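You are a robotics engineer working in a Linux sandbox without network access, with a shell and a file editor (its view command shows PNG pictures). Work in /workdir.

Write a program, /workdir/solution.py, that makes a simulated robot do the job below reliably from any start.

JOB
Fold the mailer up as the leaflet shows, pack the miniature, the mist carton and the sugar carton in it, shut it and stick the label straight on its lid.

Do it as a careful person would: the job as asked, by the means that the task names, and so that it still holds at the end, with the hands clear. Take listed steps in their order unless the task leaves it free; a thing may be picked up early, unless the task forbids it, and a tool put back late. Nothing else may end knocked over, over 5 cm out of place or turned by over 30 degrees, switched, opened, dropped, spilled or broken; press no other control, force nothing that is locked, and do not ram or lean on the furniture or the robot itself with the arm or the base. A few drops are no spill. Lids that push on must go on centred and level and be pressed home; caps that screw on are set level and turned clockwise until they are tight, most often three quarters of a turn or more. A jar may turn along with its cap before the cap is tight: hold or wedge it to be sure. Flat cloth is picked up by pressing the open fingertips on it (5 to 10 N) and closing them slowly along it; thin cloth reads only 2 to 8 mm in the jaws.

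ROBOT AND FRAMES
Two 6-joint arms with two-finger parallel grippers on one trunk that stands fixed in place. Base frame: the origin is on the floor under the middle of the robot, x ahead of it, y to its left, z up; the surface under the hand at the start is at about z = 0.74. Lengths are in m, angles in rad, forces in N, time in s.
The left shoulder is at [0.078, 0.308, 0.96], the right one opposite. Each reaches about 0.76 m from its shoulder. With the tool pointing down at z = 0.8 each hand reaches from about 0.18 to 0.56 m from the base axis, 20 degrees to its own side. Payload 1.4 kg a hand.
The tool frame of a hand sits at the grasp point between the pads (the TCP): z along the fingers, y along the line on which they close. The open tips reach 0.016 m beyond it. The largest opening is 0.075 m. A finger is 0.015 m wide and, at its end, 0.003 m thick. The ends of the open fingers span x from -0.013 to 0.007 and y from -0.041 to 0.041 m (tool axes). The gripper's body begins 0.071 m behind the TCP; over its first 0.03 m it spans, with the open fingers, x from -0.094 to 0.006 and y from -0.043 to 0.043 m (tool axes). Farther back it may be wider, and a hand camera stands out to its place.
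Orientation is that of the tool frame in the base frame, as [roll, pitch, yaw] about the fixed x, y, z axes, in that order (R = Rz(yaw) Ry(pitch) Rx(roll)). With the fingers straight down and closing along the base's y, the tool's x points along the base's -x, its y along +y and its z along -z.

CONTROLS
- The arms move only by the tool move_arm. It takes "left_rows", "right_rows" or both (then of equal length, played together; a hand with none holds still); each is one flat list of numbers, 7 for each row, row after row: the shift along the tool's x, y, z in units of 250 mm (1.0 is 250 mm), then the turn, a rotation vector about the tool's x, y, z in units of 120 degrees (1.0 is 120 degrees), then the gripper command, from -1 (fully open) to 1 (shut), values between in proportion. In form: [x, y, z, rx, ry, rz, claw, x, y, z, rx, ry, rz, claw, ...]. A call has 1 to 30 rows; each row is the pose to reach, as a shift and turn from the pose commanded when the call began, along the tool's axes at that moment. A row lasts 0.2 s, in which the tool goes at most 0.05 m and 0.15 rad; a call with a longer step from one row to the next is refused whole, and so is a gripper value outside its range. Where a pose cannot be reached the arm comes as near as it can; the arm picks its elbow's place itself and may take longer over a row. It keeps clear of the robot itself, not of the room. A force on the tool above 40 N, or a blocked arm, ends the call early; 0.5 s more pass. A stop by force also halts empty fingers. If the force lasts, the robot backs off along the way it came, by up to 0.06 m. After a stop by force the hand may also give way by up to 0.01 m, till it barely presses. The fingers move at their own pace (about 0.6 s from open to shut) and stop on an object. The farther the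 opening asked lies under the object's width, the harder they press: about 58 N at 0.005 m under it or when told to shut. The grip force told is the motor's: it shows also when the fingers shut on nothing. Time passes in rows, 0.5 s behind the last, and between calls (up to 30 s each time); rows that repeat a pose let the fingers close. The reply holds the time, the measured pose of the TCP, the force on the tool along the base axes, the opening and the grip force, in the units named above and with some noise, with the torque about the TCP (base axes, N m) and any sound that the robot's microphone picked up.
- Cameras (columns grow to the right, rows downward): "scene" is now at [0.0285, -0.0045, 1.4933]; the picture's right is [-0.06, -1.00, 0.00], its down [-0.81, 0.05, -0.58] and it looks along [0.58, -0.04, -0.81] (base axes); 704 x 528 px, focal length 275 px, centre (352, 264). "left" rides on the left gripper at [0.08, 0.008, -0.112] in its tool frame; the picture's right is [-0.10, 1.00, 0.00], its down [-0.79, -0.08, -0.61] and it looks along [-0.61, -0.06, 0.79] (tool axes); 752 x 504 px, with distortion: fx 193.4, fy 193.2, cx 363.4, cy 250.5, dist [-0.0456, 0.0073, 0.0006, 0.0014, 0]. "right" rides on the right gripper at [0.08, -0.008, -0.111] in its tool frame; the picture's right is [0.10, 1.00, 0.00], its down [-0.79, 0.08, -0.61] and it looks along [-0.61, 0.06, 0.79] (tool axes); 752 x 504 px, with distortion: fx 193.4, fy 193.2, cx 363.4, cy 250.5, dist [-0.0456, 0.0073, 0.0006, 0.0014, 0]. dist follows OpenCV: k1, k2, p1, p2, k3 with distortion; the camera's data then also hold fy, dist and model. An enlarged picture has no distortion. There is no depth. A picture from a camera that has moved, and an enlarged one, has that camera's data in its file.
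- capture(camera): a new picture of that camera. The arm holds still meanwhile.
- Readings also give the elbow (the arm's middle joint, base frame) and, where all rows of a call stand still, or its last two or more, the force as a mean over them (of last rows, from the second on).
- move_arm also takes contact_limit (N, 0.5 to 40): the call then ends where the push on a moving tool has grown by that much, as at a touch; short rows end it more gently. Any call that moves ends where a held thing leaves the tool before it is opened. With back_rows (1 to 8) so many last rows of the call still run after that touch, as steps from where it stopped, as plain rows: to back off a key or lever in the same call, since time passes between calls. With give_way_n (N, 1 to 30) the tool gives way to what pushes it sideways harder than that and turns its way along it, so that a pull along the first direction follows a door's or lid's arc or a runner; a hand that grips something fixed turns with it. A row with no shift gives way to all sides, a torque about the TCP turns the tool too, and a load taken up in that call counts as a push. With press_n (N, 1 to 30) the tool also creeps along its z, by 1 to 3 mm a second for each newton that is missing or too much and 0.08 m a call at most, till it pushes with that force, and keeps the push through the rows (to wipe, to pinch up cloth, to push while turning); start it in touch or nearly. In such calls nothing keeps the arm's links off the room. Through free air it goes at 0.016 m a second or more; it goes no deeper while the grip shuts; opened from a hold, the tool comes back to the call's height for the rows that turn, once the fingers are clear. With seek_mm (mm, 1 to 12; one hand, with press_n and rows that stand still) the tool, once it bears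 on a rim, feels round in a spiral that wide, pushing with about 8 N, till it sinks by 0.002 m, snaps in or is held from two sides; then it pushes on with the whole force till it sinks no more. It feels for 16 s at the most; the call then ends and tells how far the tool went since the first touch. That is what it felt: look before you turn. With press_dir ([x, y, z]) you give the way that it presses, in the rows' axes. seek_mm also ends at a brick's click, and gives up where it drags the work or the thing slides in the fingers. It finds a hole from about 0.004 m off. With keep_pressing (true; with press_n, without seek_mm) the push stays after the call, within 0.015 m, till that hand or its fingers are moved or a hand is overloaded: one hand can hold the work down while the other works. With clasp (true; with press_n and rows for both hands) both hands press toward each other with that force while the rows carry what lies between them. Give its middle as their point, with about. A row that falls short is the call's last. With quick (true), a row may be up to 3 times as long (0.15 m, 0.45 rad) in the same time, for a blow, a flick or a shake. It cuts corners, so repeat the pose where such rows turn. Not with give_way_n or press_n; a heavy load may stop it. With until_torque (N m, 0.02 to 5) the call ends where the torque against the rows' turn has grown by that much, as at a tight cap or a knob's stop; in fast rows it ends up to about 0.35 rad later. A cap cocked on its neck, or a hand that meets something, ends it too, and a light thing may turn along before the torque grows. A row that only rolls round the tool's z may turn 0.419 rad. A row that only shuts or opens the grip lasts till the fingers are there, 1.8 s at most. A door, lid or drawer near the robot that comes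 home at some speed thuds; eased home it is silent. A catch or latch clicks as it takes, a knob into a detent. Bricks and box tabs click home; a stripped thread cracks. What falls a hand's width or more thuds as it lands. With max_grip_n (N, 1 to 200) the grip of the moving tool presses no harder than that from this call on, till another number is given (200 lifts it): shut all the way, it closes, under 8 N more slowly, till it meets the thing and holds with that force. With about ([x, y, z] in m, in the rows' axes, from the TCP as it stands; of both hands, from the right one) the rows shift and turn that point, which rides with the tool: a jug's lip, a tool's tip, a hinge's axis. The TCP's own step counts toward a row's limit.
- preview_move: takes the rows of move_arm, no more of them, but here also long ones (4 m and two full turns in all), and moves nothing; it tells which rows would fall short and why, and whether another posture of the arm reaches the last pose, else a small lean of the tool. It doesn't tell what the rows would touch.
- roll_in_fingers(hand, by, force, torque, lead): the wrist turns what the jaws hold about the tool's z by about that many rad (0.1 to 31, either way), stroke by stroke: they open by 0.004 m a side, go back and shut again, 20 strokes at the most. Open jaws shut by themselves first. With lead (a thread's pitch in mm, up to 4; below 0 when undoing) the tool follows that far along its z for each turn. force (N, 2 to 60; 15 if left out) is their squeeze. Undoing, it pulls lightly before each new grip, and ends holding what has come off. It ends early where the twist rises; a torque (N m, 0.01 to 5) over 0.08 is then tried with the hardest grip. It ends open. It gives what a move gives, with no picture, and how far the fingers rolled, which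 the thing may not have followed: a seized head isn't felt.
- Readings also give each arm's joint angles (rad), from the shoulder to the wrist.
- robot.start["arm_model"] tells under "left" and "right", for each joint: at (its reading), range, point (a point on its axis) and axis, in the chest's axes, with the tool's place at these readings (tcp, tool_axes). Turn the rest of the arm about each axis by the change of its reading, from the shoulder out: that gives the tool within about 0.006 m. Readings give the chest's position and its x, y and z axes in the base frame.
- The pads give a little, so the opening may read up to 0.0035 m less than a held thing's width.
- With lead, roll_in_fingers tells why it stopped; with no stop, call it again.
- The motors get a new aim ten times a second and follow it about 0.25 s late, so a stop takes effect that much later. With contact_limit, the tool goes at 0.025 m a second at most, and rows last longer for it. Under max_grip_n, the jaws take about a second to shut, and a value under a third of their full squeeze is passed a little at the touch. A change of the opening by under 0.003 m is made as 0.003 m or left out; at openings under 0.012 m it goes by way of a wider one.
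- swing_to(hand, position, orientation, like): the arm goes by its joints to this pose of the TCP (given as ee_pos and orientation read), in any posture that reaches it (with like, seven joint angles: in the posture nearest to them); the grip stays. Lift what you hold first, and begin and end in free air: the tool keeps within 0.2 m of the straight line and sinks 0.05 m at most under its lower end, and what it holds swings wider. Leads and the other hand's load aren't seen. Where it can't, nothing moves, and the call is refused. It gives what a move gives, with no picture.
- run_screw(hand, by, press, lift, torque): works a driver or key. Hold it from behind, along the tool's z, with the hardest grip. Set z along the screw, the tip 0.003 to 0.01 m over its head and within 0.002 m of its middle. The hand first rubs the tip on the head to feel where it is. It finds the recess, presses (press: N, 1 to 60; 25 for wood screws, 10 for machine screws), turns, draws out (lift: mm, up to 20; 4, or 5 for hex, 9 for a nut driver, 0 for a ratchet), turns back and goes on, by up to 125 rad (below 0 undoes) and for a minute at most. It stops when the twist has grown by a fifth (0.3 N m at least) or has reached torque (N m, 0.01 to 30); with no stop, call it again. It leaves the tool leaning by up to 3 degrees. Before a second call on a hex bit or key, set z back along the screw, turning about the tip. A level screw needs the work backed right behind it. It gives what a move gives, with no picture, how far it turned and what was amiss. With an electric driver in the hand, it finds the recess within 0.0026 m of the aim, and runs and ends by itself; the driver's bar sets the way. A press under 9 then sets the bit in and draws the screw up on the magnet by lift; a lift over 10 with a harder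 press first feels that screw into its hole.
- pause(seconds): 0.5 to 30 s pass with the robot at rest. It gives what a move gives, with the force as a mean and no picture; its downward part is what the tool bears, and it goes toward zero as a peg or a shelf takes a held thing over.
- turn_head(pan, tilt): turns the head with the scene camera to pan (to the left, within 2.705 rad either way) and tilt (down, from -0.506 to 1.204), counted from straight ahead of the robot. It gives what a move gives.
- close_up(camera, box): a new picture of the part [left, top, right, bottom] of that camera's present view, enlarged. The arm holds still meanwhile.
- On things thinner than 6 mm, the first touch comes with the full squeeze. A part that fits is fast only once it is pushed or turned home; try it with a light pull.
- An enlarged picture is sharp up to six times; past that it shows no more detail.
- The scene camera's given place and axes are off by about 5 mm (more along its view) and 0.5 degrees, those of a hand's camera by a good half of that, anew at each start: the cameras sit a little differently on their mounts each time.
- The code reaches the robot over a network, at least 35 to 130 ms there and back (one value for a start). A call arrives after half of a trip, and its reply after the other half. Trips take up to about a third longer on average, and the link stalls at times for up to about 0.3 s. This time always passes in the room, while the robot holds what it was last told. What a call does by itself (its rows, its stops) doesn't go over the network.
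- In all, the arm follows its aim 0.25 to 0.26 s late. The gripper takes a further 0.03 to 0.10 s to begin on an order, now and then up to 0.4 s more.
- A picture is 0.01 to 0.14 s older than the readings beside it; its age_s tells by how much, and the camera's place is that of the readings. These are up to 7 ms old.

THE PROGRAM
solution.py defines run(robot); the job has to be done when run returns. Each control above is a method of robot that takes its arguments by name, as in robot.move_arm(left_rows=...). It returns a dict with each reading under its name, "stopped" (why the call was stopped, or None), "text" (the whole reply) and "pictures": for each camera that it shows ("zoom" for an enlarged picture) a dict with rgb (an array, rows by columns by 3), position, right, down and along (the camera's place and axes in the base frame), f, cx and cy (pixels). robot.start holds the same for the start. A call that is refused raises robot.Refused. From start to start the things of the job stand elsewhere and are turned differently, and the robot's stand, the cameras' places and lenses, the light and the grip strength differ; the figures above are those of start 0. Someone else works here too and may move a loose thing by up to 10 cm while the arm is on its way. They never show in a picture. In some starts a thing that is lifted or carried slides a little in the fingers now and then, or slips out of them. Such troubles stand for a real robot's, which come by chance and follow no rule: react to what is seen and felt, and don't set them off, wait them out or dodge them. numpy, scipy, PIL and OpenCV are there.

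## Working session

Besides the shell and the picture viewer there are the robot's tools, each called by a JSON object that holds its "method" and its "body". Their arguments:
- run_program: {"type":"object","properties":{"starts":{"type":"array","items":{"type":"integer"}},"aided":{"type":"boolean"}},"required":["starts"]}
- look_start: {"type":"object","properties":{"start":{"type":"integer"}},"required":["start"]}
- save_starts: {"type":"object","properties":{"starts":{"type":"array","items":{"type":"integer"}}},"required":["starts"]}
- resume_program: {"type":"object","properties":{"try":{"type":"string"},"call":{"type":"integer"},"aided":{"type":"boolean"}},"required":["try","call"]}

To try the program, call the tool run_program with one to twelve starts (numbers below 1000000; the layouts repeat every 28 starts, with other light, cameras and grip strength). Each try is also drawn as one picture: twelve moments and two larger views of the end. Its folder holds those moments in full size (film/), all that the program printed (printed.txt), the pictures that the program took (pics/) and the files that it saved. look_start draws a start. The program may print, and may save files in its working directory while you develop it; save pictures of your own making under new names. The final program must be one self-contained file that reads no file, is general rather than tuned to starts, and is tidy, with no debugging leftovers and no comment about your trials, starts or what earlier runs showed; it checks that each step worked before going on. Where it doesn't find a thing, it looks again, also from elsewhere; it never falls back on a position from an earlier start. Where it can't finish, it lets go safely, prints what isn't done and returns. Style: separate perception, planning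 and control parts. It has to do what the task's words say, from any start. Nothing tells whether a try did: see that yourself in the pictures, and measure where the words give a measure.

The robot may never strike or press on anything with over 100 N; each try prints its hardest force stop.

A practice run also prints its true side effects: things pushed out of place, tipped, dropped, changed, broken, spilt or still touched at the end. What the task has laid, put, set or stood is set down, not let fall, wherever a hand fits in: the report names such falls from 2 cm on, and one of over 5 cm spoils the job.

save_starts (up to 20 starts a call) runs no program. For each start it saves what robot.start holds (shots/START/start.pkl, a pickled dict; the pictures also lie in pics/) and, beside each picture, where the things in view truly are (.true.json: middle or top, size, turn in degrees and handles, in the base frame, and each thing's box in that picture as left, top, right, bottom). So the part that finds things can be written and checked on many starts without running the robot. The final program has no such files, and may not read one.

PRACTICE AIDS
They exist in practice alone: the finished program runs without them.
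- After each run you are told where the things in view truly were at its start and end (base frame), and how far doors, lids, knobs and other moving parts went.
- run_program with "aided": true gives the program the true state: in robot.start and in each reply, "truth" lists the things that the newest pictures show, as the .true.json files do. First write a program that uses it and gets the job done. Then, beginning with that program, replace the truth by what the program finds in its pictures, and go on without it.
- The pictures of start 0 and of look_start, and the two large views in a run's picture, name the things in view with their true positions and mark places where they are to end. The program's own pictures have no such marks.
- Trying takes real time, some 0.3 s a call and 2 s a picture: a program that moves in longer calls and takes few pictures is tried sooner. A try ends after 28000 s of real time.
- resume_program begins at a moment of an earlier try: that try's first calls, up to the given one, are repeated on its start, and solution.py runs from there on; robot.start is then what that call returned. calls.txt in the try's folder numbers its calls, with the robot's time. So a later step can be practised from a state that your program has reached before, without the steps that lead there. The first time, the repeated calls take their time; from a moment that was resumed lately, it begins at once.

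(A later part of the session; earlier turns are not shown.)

```bash
cd /workdir && ls -la . src dev && wc -l src/* dev/*.py
```

```text
.:
total 92
drwxr-xr-x  9 agent agent  4096 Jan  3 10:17 .
drwxr-xr-x 22 root  root   4096 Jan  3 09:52 ..
drwxr-xr-x  2 agent agent  4096 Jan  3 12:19 __pycache__
drwxr-xr-x  2 agent agent  4096 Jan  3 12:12 dev
drwxr-xr-x  2 agent agent  4096 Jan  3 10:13 pics
drwxr-xr-x 39 agent agent  4096 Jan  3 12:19 runs
drwxr-xr-x 22 agent agent  4096 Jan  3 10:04 shots
-rw-r--r--  1 agent agent 47341 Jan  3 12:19 solution.py
drwxr-xr-x  2 agent agent  4096 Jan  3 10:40 src
drwxr-xr-x  3 agent agent  4096 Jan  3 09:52 start0

dev:
total 112
drwxr-xr-x 2 agent agent 4096 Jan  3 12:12 .
drwxr-xr-x 9 agent agent 4096 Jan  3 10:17 ..
-rw-r--r-- 1 agent agent 3281 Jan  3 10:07 base.py
-rw-r--r-- 1 agent agent 2881 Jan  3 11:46 chk.py
-rw-r--r-- 1 agent agent 7527 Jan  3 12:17 dbg.py
-rw-r--r-- 1 agent agent 1525 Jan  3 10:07 e1.py
-rw-r--r-- 1 agent agent 1148 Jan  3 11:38 e10.py
-rw-r--r-- 1 agent agent  892 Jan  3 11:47 e11.py
-rw-r--r-- 1 agent agent 1776 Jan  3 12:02 e12.py
-rw-r--r-- 1 agent agent 1889 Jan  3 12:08 e13.py
-rw-r--r-- 1 agent agent 1395 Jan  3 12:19 e14.py
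-rw-r--r-- 1 agent agent 1658 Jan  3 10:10 e2.py
-rw-r--r-- 1 agent agent 1075 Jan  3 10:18 e3.py
-rw-r--r-- 1 agent agent 1257 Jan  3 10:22 e4.py
-rw-r--r-- 1 agent agent 1924 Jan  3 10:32 e5.py
-rw-r--r-- 1 agent agent 1405 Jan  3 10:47 e6.py
-rw-r--r-- 1 agent agent 1134 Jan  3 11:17 e7.py
-rw-r--r-- 1 agent agent 2565 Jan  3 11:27 e8.py
-rw-r--r-- 1 agent agent 2318 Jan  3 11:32 e9.py
-rw-r--r-- 1 agent agent  756 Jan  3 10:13 geom.py
-rw-r--r-- 1 agent agent 1671 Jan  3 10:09 kin.py
-rwxr-xr-x 1 agent agent  237 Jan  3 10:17 mk.sh
-rw-r--r-- 1 agent agent  811 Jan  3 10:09 mont.py
-rw-r--r-- 1 agent agent  844 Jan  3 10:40 off.py
-rw-r--r-- 1 agent agent  585 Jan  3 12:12 p13.py
-rwxr-xr-x 1 agent agent  168 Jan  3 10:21 show.sh
-rw-r--r-- 1 agent agent 1299 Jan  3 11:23 spheres.pkl

src:
total 48
drwxr-xr-x 2 agent agent 4096 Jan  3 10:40 .
drwxr-xr-x 9 agent agent 4096 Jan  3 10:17 ..
-rw-r--r-- 1 agent agent 6509 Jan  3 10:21 00_head.py
-rw-r--r-- 1 agent agent 4193 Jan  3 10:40 05_model.py
-rw-r--r-- 1 agent agent 6580 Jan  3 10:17 10_see.py
-rw-r--r-- 1 agent agent 9490 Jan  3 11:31 20_rig.py
-rw-r--r-- 1 agent agent 2285 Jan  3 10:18 30_job.py
  187 src/00_head.py
   80 src/05_model.py
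  126 src/10_see.py
  204 src/20_rig.py
   43 src/30_job.py
   83 dev/base.py
   47 dev/chk.py
  135 dev/dbg.py
   22 dev/e1.py
   21 dev/e10.py
   16 dev/e11.py
   24 dev/e12.py
   29 dev/e13.py
   21 dev/e14.py
   34 dev/e2.py
   21 dev/e3.py
   17 dev/e4.py
   32 dev/e5.py
   25 dev/e6.py
   20 dev/e7.py
   38 dev/e8.py
   36 dev/e9.py
    9 dev/geom.py
   42 dev/kin.py
   17 dev/mont.py
   17 dev/off.py
    8 dev/p13.py
 1354 total
```

```bash
cd /workdir && cat src/00_head.py src/05_model.py
```

```text
"""Fold a roll-end mailer, pack three cartons in it, shut it and label it."""
import cv2
import numpy as np
from scipy.ndimage import map_coordinates
from scipy.optimize import least_squares
from scipy.spatial.transform import Rotation

# ----------------------------------------------------------------------------------------------
# Geometry
# ----------------------------------------------------------------------------------------------

HANDS = ('left', 'right')
SIDE = {'left': 1., 'right': -1.}
TABLE, CARD = 0.74, 0.003


class Trouble(Exception):
    """A step could not be done."""


def vec(*values):
    return np.array(values, float)


def mm(*values):
    return np.array(values, float) / 1000


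def unit(v):
    return np.asarray(v, float) / np.linalg.norm(v)


def rotv(v):
    return cv2.Rodrigues(np.asarray(v, float))[0]


def logv(R):
    return Rotation.from_matrix(R).as_rotvec()


def rx(degrees):
    return rotv([np.radians(degrees), 0, 0])


def ry(degrees):
    return rotv([0, np.radians(degrees), 0])


def rz(degrees):
    return rotv([0, 0, np.radians(degrees)])


def wrap(degrees, period=360.):
    return (degrees + period / 2) % period - period / 2


class Frame:
    """A rigid placement; calling it carries points from its own axes into its parent's."""

    def __init__(self, p=(0, 0, 0), R=None):
        self.p = np.array(p, float)
        self.R = np.eye(3) if R is None else np.array(R, float)

    def __call__(self, points):
        return np.asarray(points, float) @ self.R.T + self.p

    def __matmul__(self, other):
        return Frame(self(other.p), self.R @ other.R)

    def inverse(self):
        return Frame(-self.R.T @ self.p, self.R.T)

    def nudged(self, x):
        """Shifted by x[:3] and turned about its own origin by x[3:6], in the parent's axes."""
        return Frame(self.p + x[:3], rotv(x[3:6]) @ self.R)

    @property
    def yaw(self):
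        return np.degrees(np.arctan2(self.R[1, 0], self.R[0, 0]))


# The right half of the blank's outline in its own frame: x to the right, y toward the lid.
HALF = np.array([
    (0, -102), (5.5, -103.5), (9.5, -107.5), (11, -113), (90.5, -113), (90.5, -111.5), (107, -110.5), (132, -95.3),
    (132, -48), (160.5, -48), (160.5, -44.3), (231.5, -41), (231.5, 41), (160.5, 44.3), (160.5, 48), (132, 48),
    (132, 95.3), (107, 110.5), (90.5, 111.5), (90.5, 114.5), (83, 114.5), (83, 116), (92, 117), (102, 120.3),
    (112, 126), (122, 133.8), (131, 142.5), (139.7, 153.5), (139.7, 176.5), (82.7, 196.5), (82.7, 203.5),
    (78, 203.5), (78, 241), (76, 250), (71, 258), (63, 263), (54, 265), (0, 265)]) / 1000
OUTLINE = np.vstack([HALF, HALF[-2:0:-1] * [-1, 1]])


def along_outline(polygon, step, shortest=0.006):
    """Points on the sides of a counter-clockwise polygon and the outward normals there."""
    points, normals = [], []
    for a, b in zip(polygon, np.roll(polygon, -1, 0)):
        length = np.linalg.norm(b - a)
        if length >= shortest:
            n = max(1, int(length / step))
            points += [[*(a + (b - a) * (k + .5) / n), 0] for k in range(n)]
            normals += [[(b - a)[1] / length, (a - b)[0] / length, 0]] * n
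    return np.array(points), np.array(normals)


# ----------------------------------------------------------------------------------------------
# Arm kinematics
# ----------------------------------------------------------------------------------------------

Q_LO = vec(-2.583, -1.536, 0.035, -1.536, 0.035, -2.059)
Q_HI = vec(3.019, 2.059, 3.054, 1.536, 3.107, 2.059)
UPPER_ARM, FOREARM, FOREARM_BEND, WRIST = 0.264, 0.2522, 0.2402, 0.0738
WRIST_TO_TCP = vec(0.044, 0., 0.1667)
TIP = 0.016
DOWN = np.diag([-1., 1., -1.])


def shoulder(hand):
    return vec(0.06, 0.3 * SIDE[hand], 0.96)


def chain(hand, q):
    """The tool's frame, and a point on and the direction of each joint's axis."""
    s = SIDE[hand]
    A = rotv([0, 0, -s * q[0]])

    def link(length, angle):
        return length * (A[:, 0] * np.sin(angle) + A[:, 2] * np.cos(angle))

    pitch = q[1] + q[2] + q[3]
    p1 = shoulder(hand) + 0.02 * A[:, 0]
    p2 = p1 + link(UPPER_ARM, q[1])
    p3 = p2 + link(FOREARM, q[1] + q[2] - FOREARM_BEND)
    p4 = p3 + link(WRIST, pitch)
    B = A @ rotv([0, pitch, 0])
    R = B @ rotv([-s * (q[4] - np.pi / 2), 0, 0]) @ rotv([0, 0, -s * q[5]])
    points = np.array([shoulder(hand), p1, p2, p3, p4, p4])
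    axes = np.array([-s * A[:, 2], A[:, 1], A[:, 1], A[:, 1], -s * B[:, 0], -s * R[:, 2]])
    return Frame(p4 + R @ WRIST_TO_TCP, R), points, axes


def forward(hand, q):
    return chain(hand, q)[0]


def inverse(hand, tool):
    """Joint angles for a tool frame and the least room to a joint's end (negative: out of reach)."""
    s = SIDE[hand]
    w = tool.p - tool.R @ WRIST_TO_TCP - shoulder(hand)
    yaw = np.arctan2(w[1], w[0])
    B = rotv([0, 0, -yaw]) @ tool.R
    pitch = np.arctan2(B[0, 2], B[2, 2]) % (2 * np.pi)
    r = np.hypot(w[0], w[1]) - 0.02 - WRIST * np.sin(pitch)
    z = w[2] - WRIST * np.cos(pitch)
    c = (r * r + z * z - UPPER_ARM ** 2 - FOREARM ** 2) / (2 * UPPER_ARM * FOREARM)
    bend = np.arccos(np.clip(c, -1, 1))
    lift = np.arctan2(r, z) - np.arctan2(FOREARM * np.sin(bend), UPPER_ARM + FOREARM * np.cos(bend))
    elbow = bend + FOREARM_BEND
    q = vec(-s * yaw, lift, elbow, pitch - lift - elbow, np.pi / 2 + s * np.arcsin(np.clip(B[1, 2], -1, 1)),
            -s * np.arctan2(B[1, 0], B[1, 1]))
    return q, min(np.min(q - Q_LO), np.min(Q_HI - q), 3 * (1 - c))


class ArmModel:
    """Where the tool and its camera truly are, given the joint angles."""

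    # Standard deviations of: the arm's foot (shift, turn), five joint zeros, the camera's mount (shift, turn).
    SPREAD = vec(.012, .012, .006, .02, .02, .02, .02, .02, .04, .04, .05, .002, .002, .002, .004, .004, .004)

    def __init__(self, hand):
        self.hand = hand
        self.x = np.zeros(len(self.SPREAD))

    def foot(self, x):
        origin = shoulder(self.hand)
        return Frame(origin).nudged(x) @ Frame(-origin)

    def tool(self, q, x=None):
        x = self.x if x is None else x
        return self.foot(x) @ forward(self.hand, q + np.r_[0, x[6:11]])

    def camera(self, q, mount, x=None):
        x = self.x if x is None else x
        return self.tool(q, x) @ mount.nudged(x[11:])

    def solve(self, tool):
        q, room = inverse(self.hand, self.foot(self.x).inverse() @ tool)
        q = q - np.r_[0, self.x[6:11]]
        return q, min(room, np.min(q - Q_LO), np.min(Q_HI - q))


# ----------------------------------------------------------------------------------------------
# The mailer and the hands as shapes
# ----------------------------------------------------------------------------------------------

def mirrored(half):
    return half + [(-x, y) for x, y in half[::-1]]


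def panel_table():
    """Each panel's parent, a point of its crease, the way it runs from there, and its outline (mm, lying flat)."""
    table = {
        'floor': (None, (0, 0), (0, 1), mirrored([(93.3, -46.5), (93.3, 46.5)])),
        'front': ('floor', (0, -46.5), (0, -1),
                  mirrored([(3, -102.3), (9, -106.5), (11, -113), (90.5, -113), (90.5, -46.5)])),
        'back': ('floor', (0, 46.5), (0, 1), mirrored([(90.5, 46.5), (90.5, 113.5)])),
        'lid': ('back', (0, 113.5), (0, 1), mirrored([(82.7, 113.5), (82.7, 203.4)])),
        'flap': ('lid', (0, 203.4), (0, 1), mirrored([(78, 203.4), (78, 241), (76, 250), (71, 258), (63, 263), (54, 265)]))}
    ear = [(90, 50), (128, 50), (132, 54), (132, 95.3), (107, 110.5), (90, 111.5)]
    for side, s in (('L', -1), ('R', 1)):
        for name, parent, crease, outline in (
                ('front ear', 'front', 90, [(x, -y) for x, y in ear[::-1]]),
                ('back ear', 'back', 90, ear),
                ('outer', 'floor', 93.3, [(93.3, -48), (160.4, -48), (160.4, 48), (93.3, 48)]),
                ('top', 'outer' + side, 160.4, [(160.4, -44.3), (167.3, -44.2), (167.3, 44.2), (160.4, 44.3)]),
                ('inner', 'top' + side, 167.3, [(167.3, -44.2), (231.5, -41), (231.5, 41), (167.3, 44.2)]),
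                ('wing', 'lid', 82.4, [(82.4, 116), (92, 117), (102, 120.3), (112, 126), (122, 133.8), (131, 142.5),
                                       (139.7, 153.5), (139.7, 176.5), (82.4, 196.5)])):
            table[name + side] = (parent, (s * crease, 0), (s, 0), [(s * x, y) for x, y in outline[::s]])
    return {name: (parent, mm(*crease, 1.5), vec(*way, 0), np.array([(x, y, 1.5) for x, y in outline]) / 1000)
            for name, (parent, crease, way, outline) in table.items()}


PANELS = panel_table()


class Mailer:
    """The floor's frame on the table and how far each crease is folded (degrees)."""

    def __init__(self, frame, angles=None):
        self.frame, self.angles = frame, {name: 0. for name in PANELS if name != 'floor'}
        self.angles.update(angles or {})

    def folded(self, **angles):
        return Mailer(self.frame, {**self.angles, **angles})

    def place(self, name):
        """What carries a panel from the flat blank's axes to where it is."""
        parent, crease, way, _ = PANELS[name]
        if parent is None:
            return self.frame
        turn = rotv(np.radians(self.angles[name]) * np.cross(way, [0, 0, 1]))
        return self.place(parent) @ Frame(crease - turn @ crease, turn)

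    def outline(self, name):
        return self.place(name)(PANELS[name][3])


def lattice(low, high, step):
    axes = [np.linspace(a, b, max(2, int(np.ceil((b - a) / step)) + 1)) for a, b in zip(low, high)]
    return np.stack(np.meshgrid(*axes), -1).reshape(-1, 3)


# Height over the fingertip, the finger's two edges (tool x) and its thickness there, in mm.
FINGER = np.array([(0, -6, 4, 2.5), (4, -11, 6, 3), (16, -22, 6, 4.5), (28, -34, 6, 6), (48, -58, 6, 14), (60, -78, 6, 19),
                   (68, -98, 6, 22), (86, -98, 6, 22)]) / 1000


def hand_points(width):
    """Points on a hand in its tool frame: the fingers, and the rest of it."""
    fingers = []
    for up in np.r_[0:0.03:0.004, 0.03:0.087:0.008]:
        a, b, thick = (np.interp(up, FINGER[:, 0], FINGER[:, k]) for k in (1, 2, 3))
        fingers += [(x, s * (width / 2 + t), TIP - up) for x in np.linspace(a, b, 3 + int((b - a) / 0.012))
                    for s in (-1, 1) for t in (0, thick)]
    motor = [(-0.044 + 0.03 * np.cos(a), 0.03 * np.sin(a), z) for a in np.arange(0, 6.2, 0.52) for z in np.arange(-0.2, -0.095, 0.015)]
    rest = [lattice(mm(-94, -43, -100), mm(6, 43, -71), 0.014), motor, lattice(mm(62, -26, -140), mm(104, 26, -100), 0.014),
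            np.linspace(mm(-15, 0, -135), mm(75, 0, -125), 8)]
    return np.array(fingers), np.vstack(rest)
```

```bash
cd /workdir && cat src/20_rig.py src/30_job.py
```

```text
# ----------------------------------------------------------------------------------------------
# Control
# ----------------------------------------------------------------------------------------------

OPEN = 0.075
FRICTION = vec(.0055, .016, .013, .008, .009, .008)     # how far each joint stays behind its command, rad
BACKLASH = vec(.003, .0007, .0007, .0009, .0026, .002)
STIFFNESS = vec(80., 80., 80., 10., 10., 10.)           # N m / rad


class Aim:
    """A tool frame to be reached, the jaws' opening there and the force to put on what it touches."""

    def __init__(self, frame, width, push=(0, 0, 0)):
        self.frame, self.width, self.push = frame, width, np.array(push, float)

    def toward(self, other, s):
        a, b = self.frame, other.frame
        frame = Frame(a.p + s * (b.p - a.p), a.R @ rotv(s * logv(a.R.T @ b.R)))
        return Aim(frame, self.width + s * (other.width - self.width), self.push + s * (other.push - self.push))

    def carried(self, frame):
        return Aim(frame @ self.frame, self.width, frame.R @ self.push)

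    def pushing(self, push):
        return Aim(self.frame, self.width, push)

    def shifted(self, shift):
        return Aim(Frame(self.frame.p + shift, self.frame.R), self.width, self.push)


class Arm:
    """One arm's state: what it was told, and what that takes to overcome friction."""

    def __init__(self, hand, reply):
        self.hand, self.model = hand, ArmModel(hand)
        self.read(reply)
        self.lash = np.zeros(6)
        self.restart()

    def read(self, reply):
        angles = reply[self.hand + '_orientation']
        self.reading = Frame(reply[self.hand + '_ee_pos'], Rotation.from_euler('xyz', angles).as_matrix())
        self.q = inverse(self.hand, self.reading)[0]
        self.width = reply[self.hand + '_gripper_width']
        self.force = vec(*reply[self.hand + '_contact_force'])

    def restart(self, command=None):
        self.command, self.goal, self.lead = command or Aim(self.reading, self.width), self.q, np.zeros(6)
        self.aim = Aim(self.tool, self.width)

    @property
    def true_q(self):
        return self.q - self.lash

    @property
    def tool(self):
        return self.model.tool(self.true_q)

    @property
    def load(self):
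        """The force that the fingertips put on what they touch, from how far the joints are bent."""
        tool, points, axes = chain(self.hand, self.q)
        levers = np.cross(axes, tool(vec(0, 0, TIP)) - points) / (STIFFNESS * FRICTION)[:, None]
        bent = (inverse(self.hand, self.command.frame)[0] - self.q) / FRICTION
        return np.linalg.lstsq(levers, bent, rcond=None)[0]

    @property
    def lag(self):
        """How far the fingertips are from their aim."""
        return self.aim.frame(vec(0, 0, TIP)) - self.tool(vec(0, 0, TIP))

    @property
    def lacking(self):
        """The further push that would bring the fingertips to their aim."""
        tool, points, axes = chain(self.hand, self.q)
        levers = np.cross(axes, tool(vec(0, 0, TIP)) - points)
        return np.linalg.solve(levers.T @ (levers / STIFFNESS[:, None]), self.lag)

    def refit(self, sights):
        fit_arm(self.model, sights)
        self.aim = Aim(self.model.tool(self.goal), self.aim.width)

    def advance(self, aim):
        """Carry the plan on to an aim; gives what the motors have to be told for it."""
        goal, _ = self.model.solve(aim.frame)
        limit = np.maximum(FRICTION, np.abs(self.lead) - np.abs(goal - self.goal))
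        self.lead = np.clip(self.lead + 3 * (goal - self.goal), -limit, limit)
        self.lash = np.clip(self.lash + (goal - self.goal), -BACKLASH, BACKLASH)
        self.goal, self.aim = goal, aim
        tool, points, axes = chain(self.hand, goal)
        give = np.cross(axes, tool(vec(0, 0, TIP)) - points) @ aim.push / STIFFNESS
        return Aim(forward(self.hand, np.clip(goal + self.lead + self.lash + give, Q_LO + 0.01, Q_HI - 0.01)), aim.width)

    def rows(self, commands):
        """move_arm's rows for these commands."""
        rows, origin = [], self.command.frame.inverse()
        for command in commands:
            step = origin @ command.frame
            rows += [*(step.p / 0.25), *(logv(step.R) / np.radians(120)), np.clip(1 - 2 * command.width / OPEN, -1, 1)]
        self.command = commands[-1]
        return [float(v) for v in rows]


def cut(here, plans, shift, turn, jaw):
    """Cut the hands' lists of aims into steps of limited size; the k-th aims of both are reached together."""
    paths = {hand: [] for hand in plans}
    for k in range(max(map(len, plans.values()))):
        there = {hand: plan[k] if k < len(plan) and plan[k] else here[hand] for hand, plan in plans.items()}
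        count = 1
        for hand in plans:
            step = here[hand].frame.inverse() @ there[hand].frame
            count = max(count, np.linalg.norm(step.p) / shift, np.linalg.norm(logv(step.R)) / turn,
                        abs(there[hand].width - here[hand].width) / jaw,
                        np.linalg.norm(there[hand].push - here[hand].push) / 2.5)
        count = int(np.ceil(count - 1e-6))
        for hand in plans:
            paths[hand] += [here[hand].toward(there[hand], (i + 1) / count) for i in range(count)]
        here = there
    return paths


class Rig:
    """The robot, moved and read in the table's frame."""

    def __init__(self, robot):
        self.robot, self.reply = robot, robot.start
        self.arms = {hand: Arm(hand, robot.start) for hand in HANDS}
        self.eye_error = Frame()
        self.overview = None

    def take(self, reply):
        self.reply = reply
        for arm in self.arms.values():
            arm.read(reply)

    def move(self, speed=0.12, options=None, **plans):
        paths = cut({hand: self.arms[hand].aim for hand in plans}, plans, 0.2 * speed, min(0.12, 0.04 + 0.6 * speed), 0.026)
        for hand, path in paths.items():
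            rooms = [self.arms[hand].model.solve(aim.frame)[1] for aim in path]
            if min(rooms) < 0:
                raise Trouble(f'the {hand} hand cannot reach {np.round(path[np.argmin(rooms)].frame.p, 3)}')
        self.play(paths, options or {})

    def play(self, paths, options):
        commands = {hand: [self.arms[hand].advance(aim) for aim in path] for hand, path in paths.items()}
        commands = cut({hand: self.arms[hand].command for hand in paths}, commands, 0.049, 0.148, OPEN)
        for first in range(0, len(next(iter(commands.values()))), 30):
            told = {hand: self.arms[hand].command for hand in paths}
            rows = {hand + '_rows': self.arms[hand].rows(part[first:first + 30]) for hand, part in commands.items()}
            verdict = self.robot.preview_move(**rows)['text']
            if 'fall short' in verdict:
                for hand in paths:
                    self.arms[hand].restart(told[hand])
                raise Trouble(verdict)
            self.take(self.robot.move_arm(**rows, **options))
            if self.reply['stopped']:
                for hand in paths:
                    self.arms[hand].restart()
                raise Trouble(f"a move was stopped ({self.reply['stopped']})")

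    def drive(self, hand, aims, most, speed=0.06, gain=0.9):
        """Go on against what resists, with as much push (up to most, N) as the last step lacked."""
        arm = self.arms[hand]
        push = arm.aim.push + gain * arm.lacking
        push = arm.aim.frame.R.T @ push * min(1., most / max(np.linalg.norm(push), 1e-6))
        self.move(speed, **{hand: [aim.pushing(arm.aim.frame.R @ push) for aim in aims]})

    def settle(self, *hands, tolerance=0.0012, tries=2):
        """Take out what friction has left between a free hand and its aim."""
        for _ in range(tries):
            off = [h for h in hands if np.linalg.norm(self.arms[h].tool.p - self.arms[h].aim.frame.p) > tolerance]
            if not off:
                return
            for hand in off:
                arm = self.arms[hand]
                error = arm.goal - arm.true_q
                reverse = (error * arm.lead < 0) & (np.abs(error) > 0.002)
                arm.lead = np.where(reverse, np.sign(error) * 0.85 * FRICTION, arm.lead + error)
            self.play({hand: [self.arms[hand].aim] for hand in off}, {})

    def look(self, point=None, size=None):
        """A picture from the head camera: all of it, or enlarged to show size (m, top to bottom) round a point."""
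        if point is None:
            view = self.overview = View(self.robot.capture(camera='scene')['pictures']['scene'])
        else:
            whole = self.overview
            radius = max(size / 2 * whole.f[0] / ((point - whole.frame.p) @ whole.frame.R[:, 2]), 30) * vec(4 / 3, 1)
            radius = np.minimum(radius, whole.size / 2)
            middle = np.clip(whole.project(point), radius, whole.size - radius)
            box = [int(round(v)) for v in (*(middle - radius), *(middle + radius))]
            view = View(self.robot.close_up(camera='scene', box=box)['pictures']['zoom'])
        view.frame = self.eye_error @ view.frame
        return view

    def hand_view(self, hand):
        """A picture from a hand's camera, and that camera's mount on the tool."""
        arm = self.arms[hand]
        view = View(self.robot.capture(camera=hand)['pictures'][hand])
        mount = arm.reading.inverse() @ view.frame
        view.frame = arm.model.camera(arm.true_q, mount)
        return view, mount


# ----------------------------------------------------------------------------------------------
# The job
# ----------------------------------------------------------------------------------------------

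def parked(hand):
    return Aim(Frame([0.24, 0.52 * SIDE[hand], 1.0], DOWN), OPEN)


def find_blank(rig):
    blank, score = search_blank(rig.look())
    if score < 0.3:
        raise Trouble('the blank is not in sight')
    view = rig.look(blank(mm(0, 60, 0)), 0.46)
    return fit_blank(view, blank)[0], view


def calibrate(rig, blank, hand):
    """Look at the flat blank from several postures and fit the arm's errors."""
    arm, s = rig.arms[hand], SIDE[hand]
    middle = vec(blank.p[0], blank.p[1], TABLE)
    # place (ahead, outward, up), lean to the side, lean ahead, roll
    stations = [((0, 80, 160), 0, 0, 0), ((30, 60, 130), 10, 0, -70), ((40, 130, 120), 40, 10, -20), ((-40, 140, 110), 45, 30, 50),
                ((-40, 30, 130), 5, 30, 0), ((-20, -20, 130), 20, 10, 70), ((20, -30, 130), 0, 5, 100), ((-20, 110, 120), -15, -10, 40),
                ((-50, 90, 110), 0, 0, -80)]
    sights = []
    for place, side, ahead, roll in stations:
        aim = Aim(Frame(middle + mm(*place) * [1, s, 1], rx(-s * side) @ ry(-ahead) @ rz(-s * roll) @ DOWN), OPEN)
        if arm.model.solve(aim.frame)[1] < 0.05:
            print('skip', hand, place)
            continue
        rig.move(speed=0.18, **{hand: [aim]})
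        view, mount = rig.hand_view(hand)
        starts = [np.zeros(6)] if len(sights) > 1 else [np.r_[0, 0, 0, v] for v in np.r_[np.zeros((1, 3)), 0.07 * np.eye(3), -0.07 * np.eye(3)]]
        reaches = (16, 10, 6, 4, 3) if len(sights) > 1 else (25, 16, 10, 6, 4, 3)
        frame, edges, hits = max((fit_camera(view, view.frame.nudged(x), blank, reaches) for x in starts), key=lambda fit: fit[2])
        if hits > 90:
            sights.append((arm.true_q, mount, edges))
            arm.refit(sights)
        print(hand, hits, len(edges.points), np.round((frame.p - view.frame.p) * 1000, 1), np.round(np.degrees(logv(frame.R @ view.frame.R.T)), 1))
    print(hand, [round(float(np.median(np.abs(e.misfit(arm.model.camera(q, m))))), 2) for q, m, e in sights], np.round(arm.model.x * 1000, 1))
    rig.move(speed=0.2, **{hand: [parked(hand)]})
```

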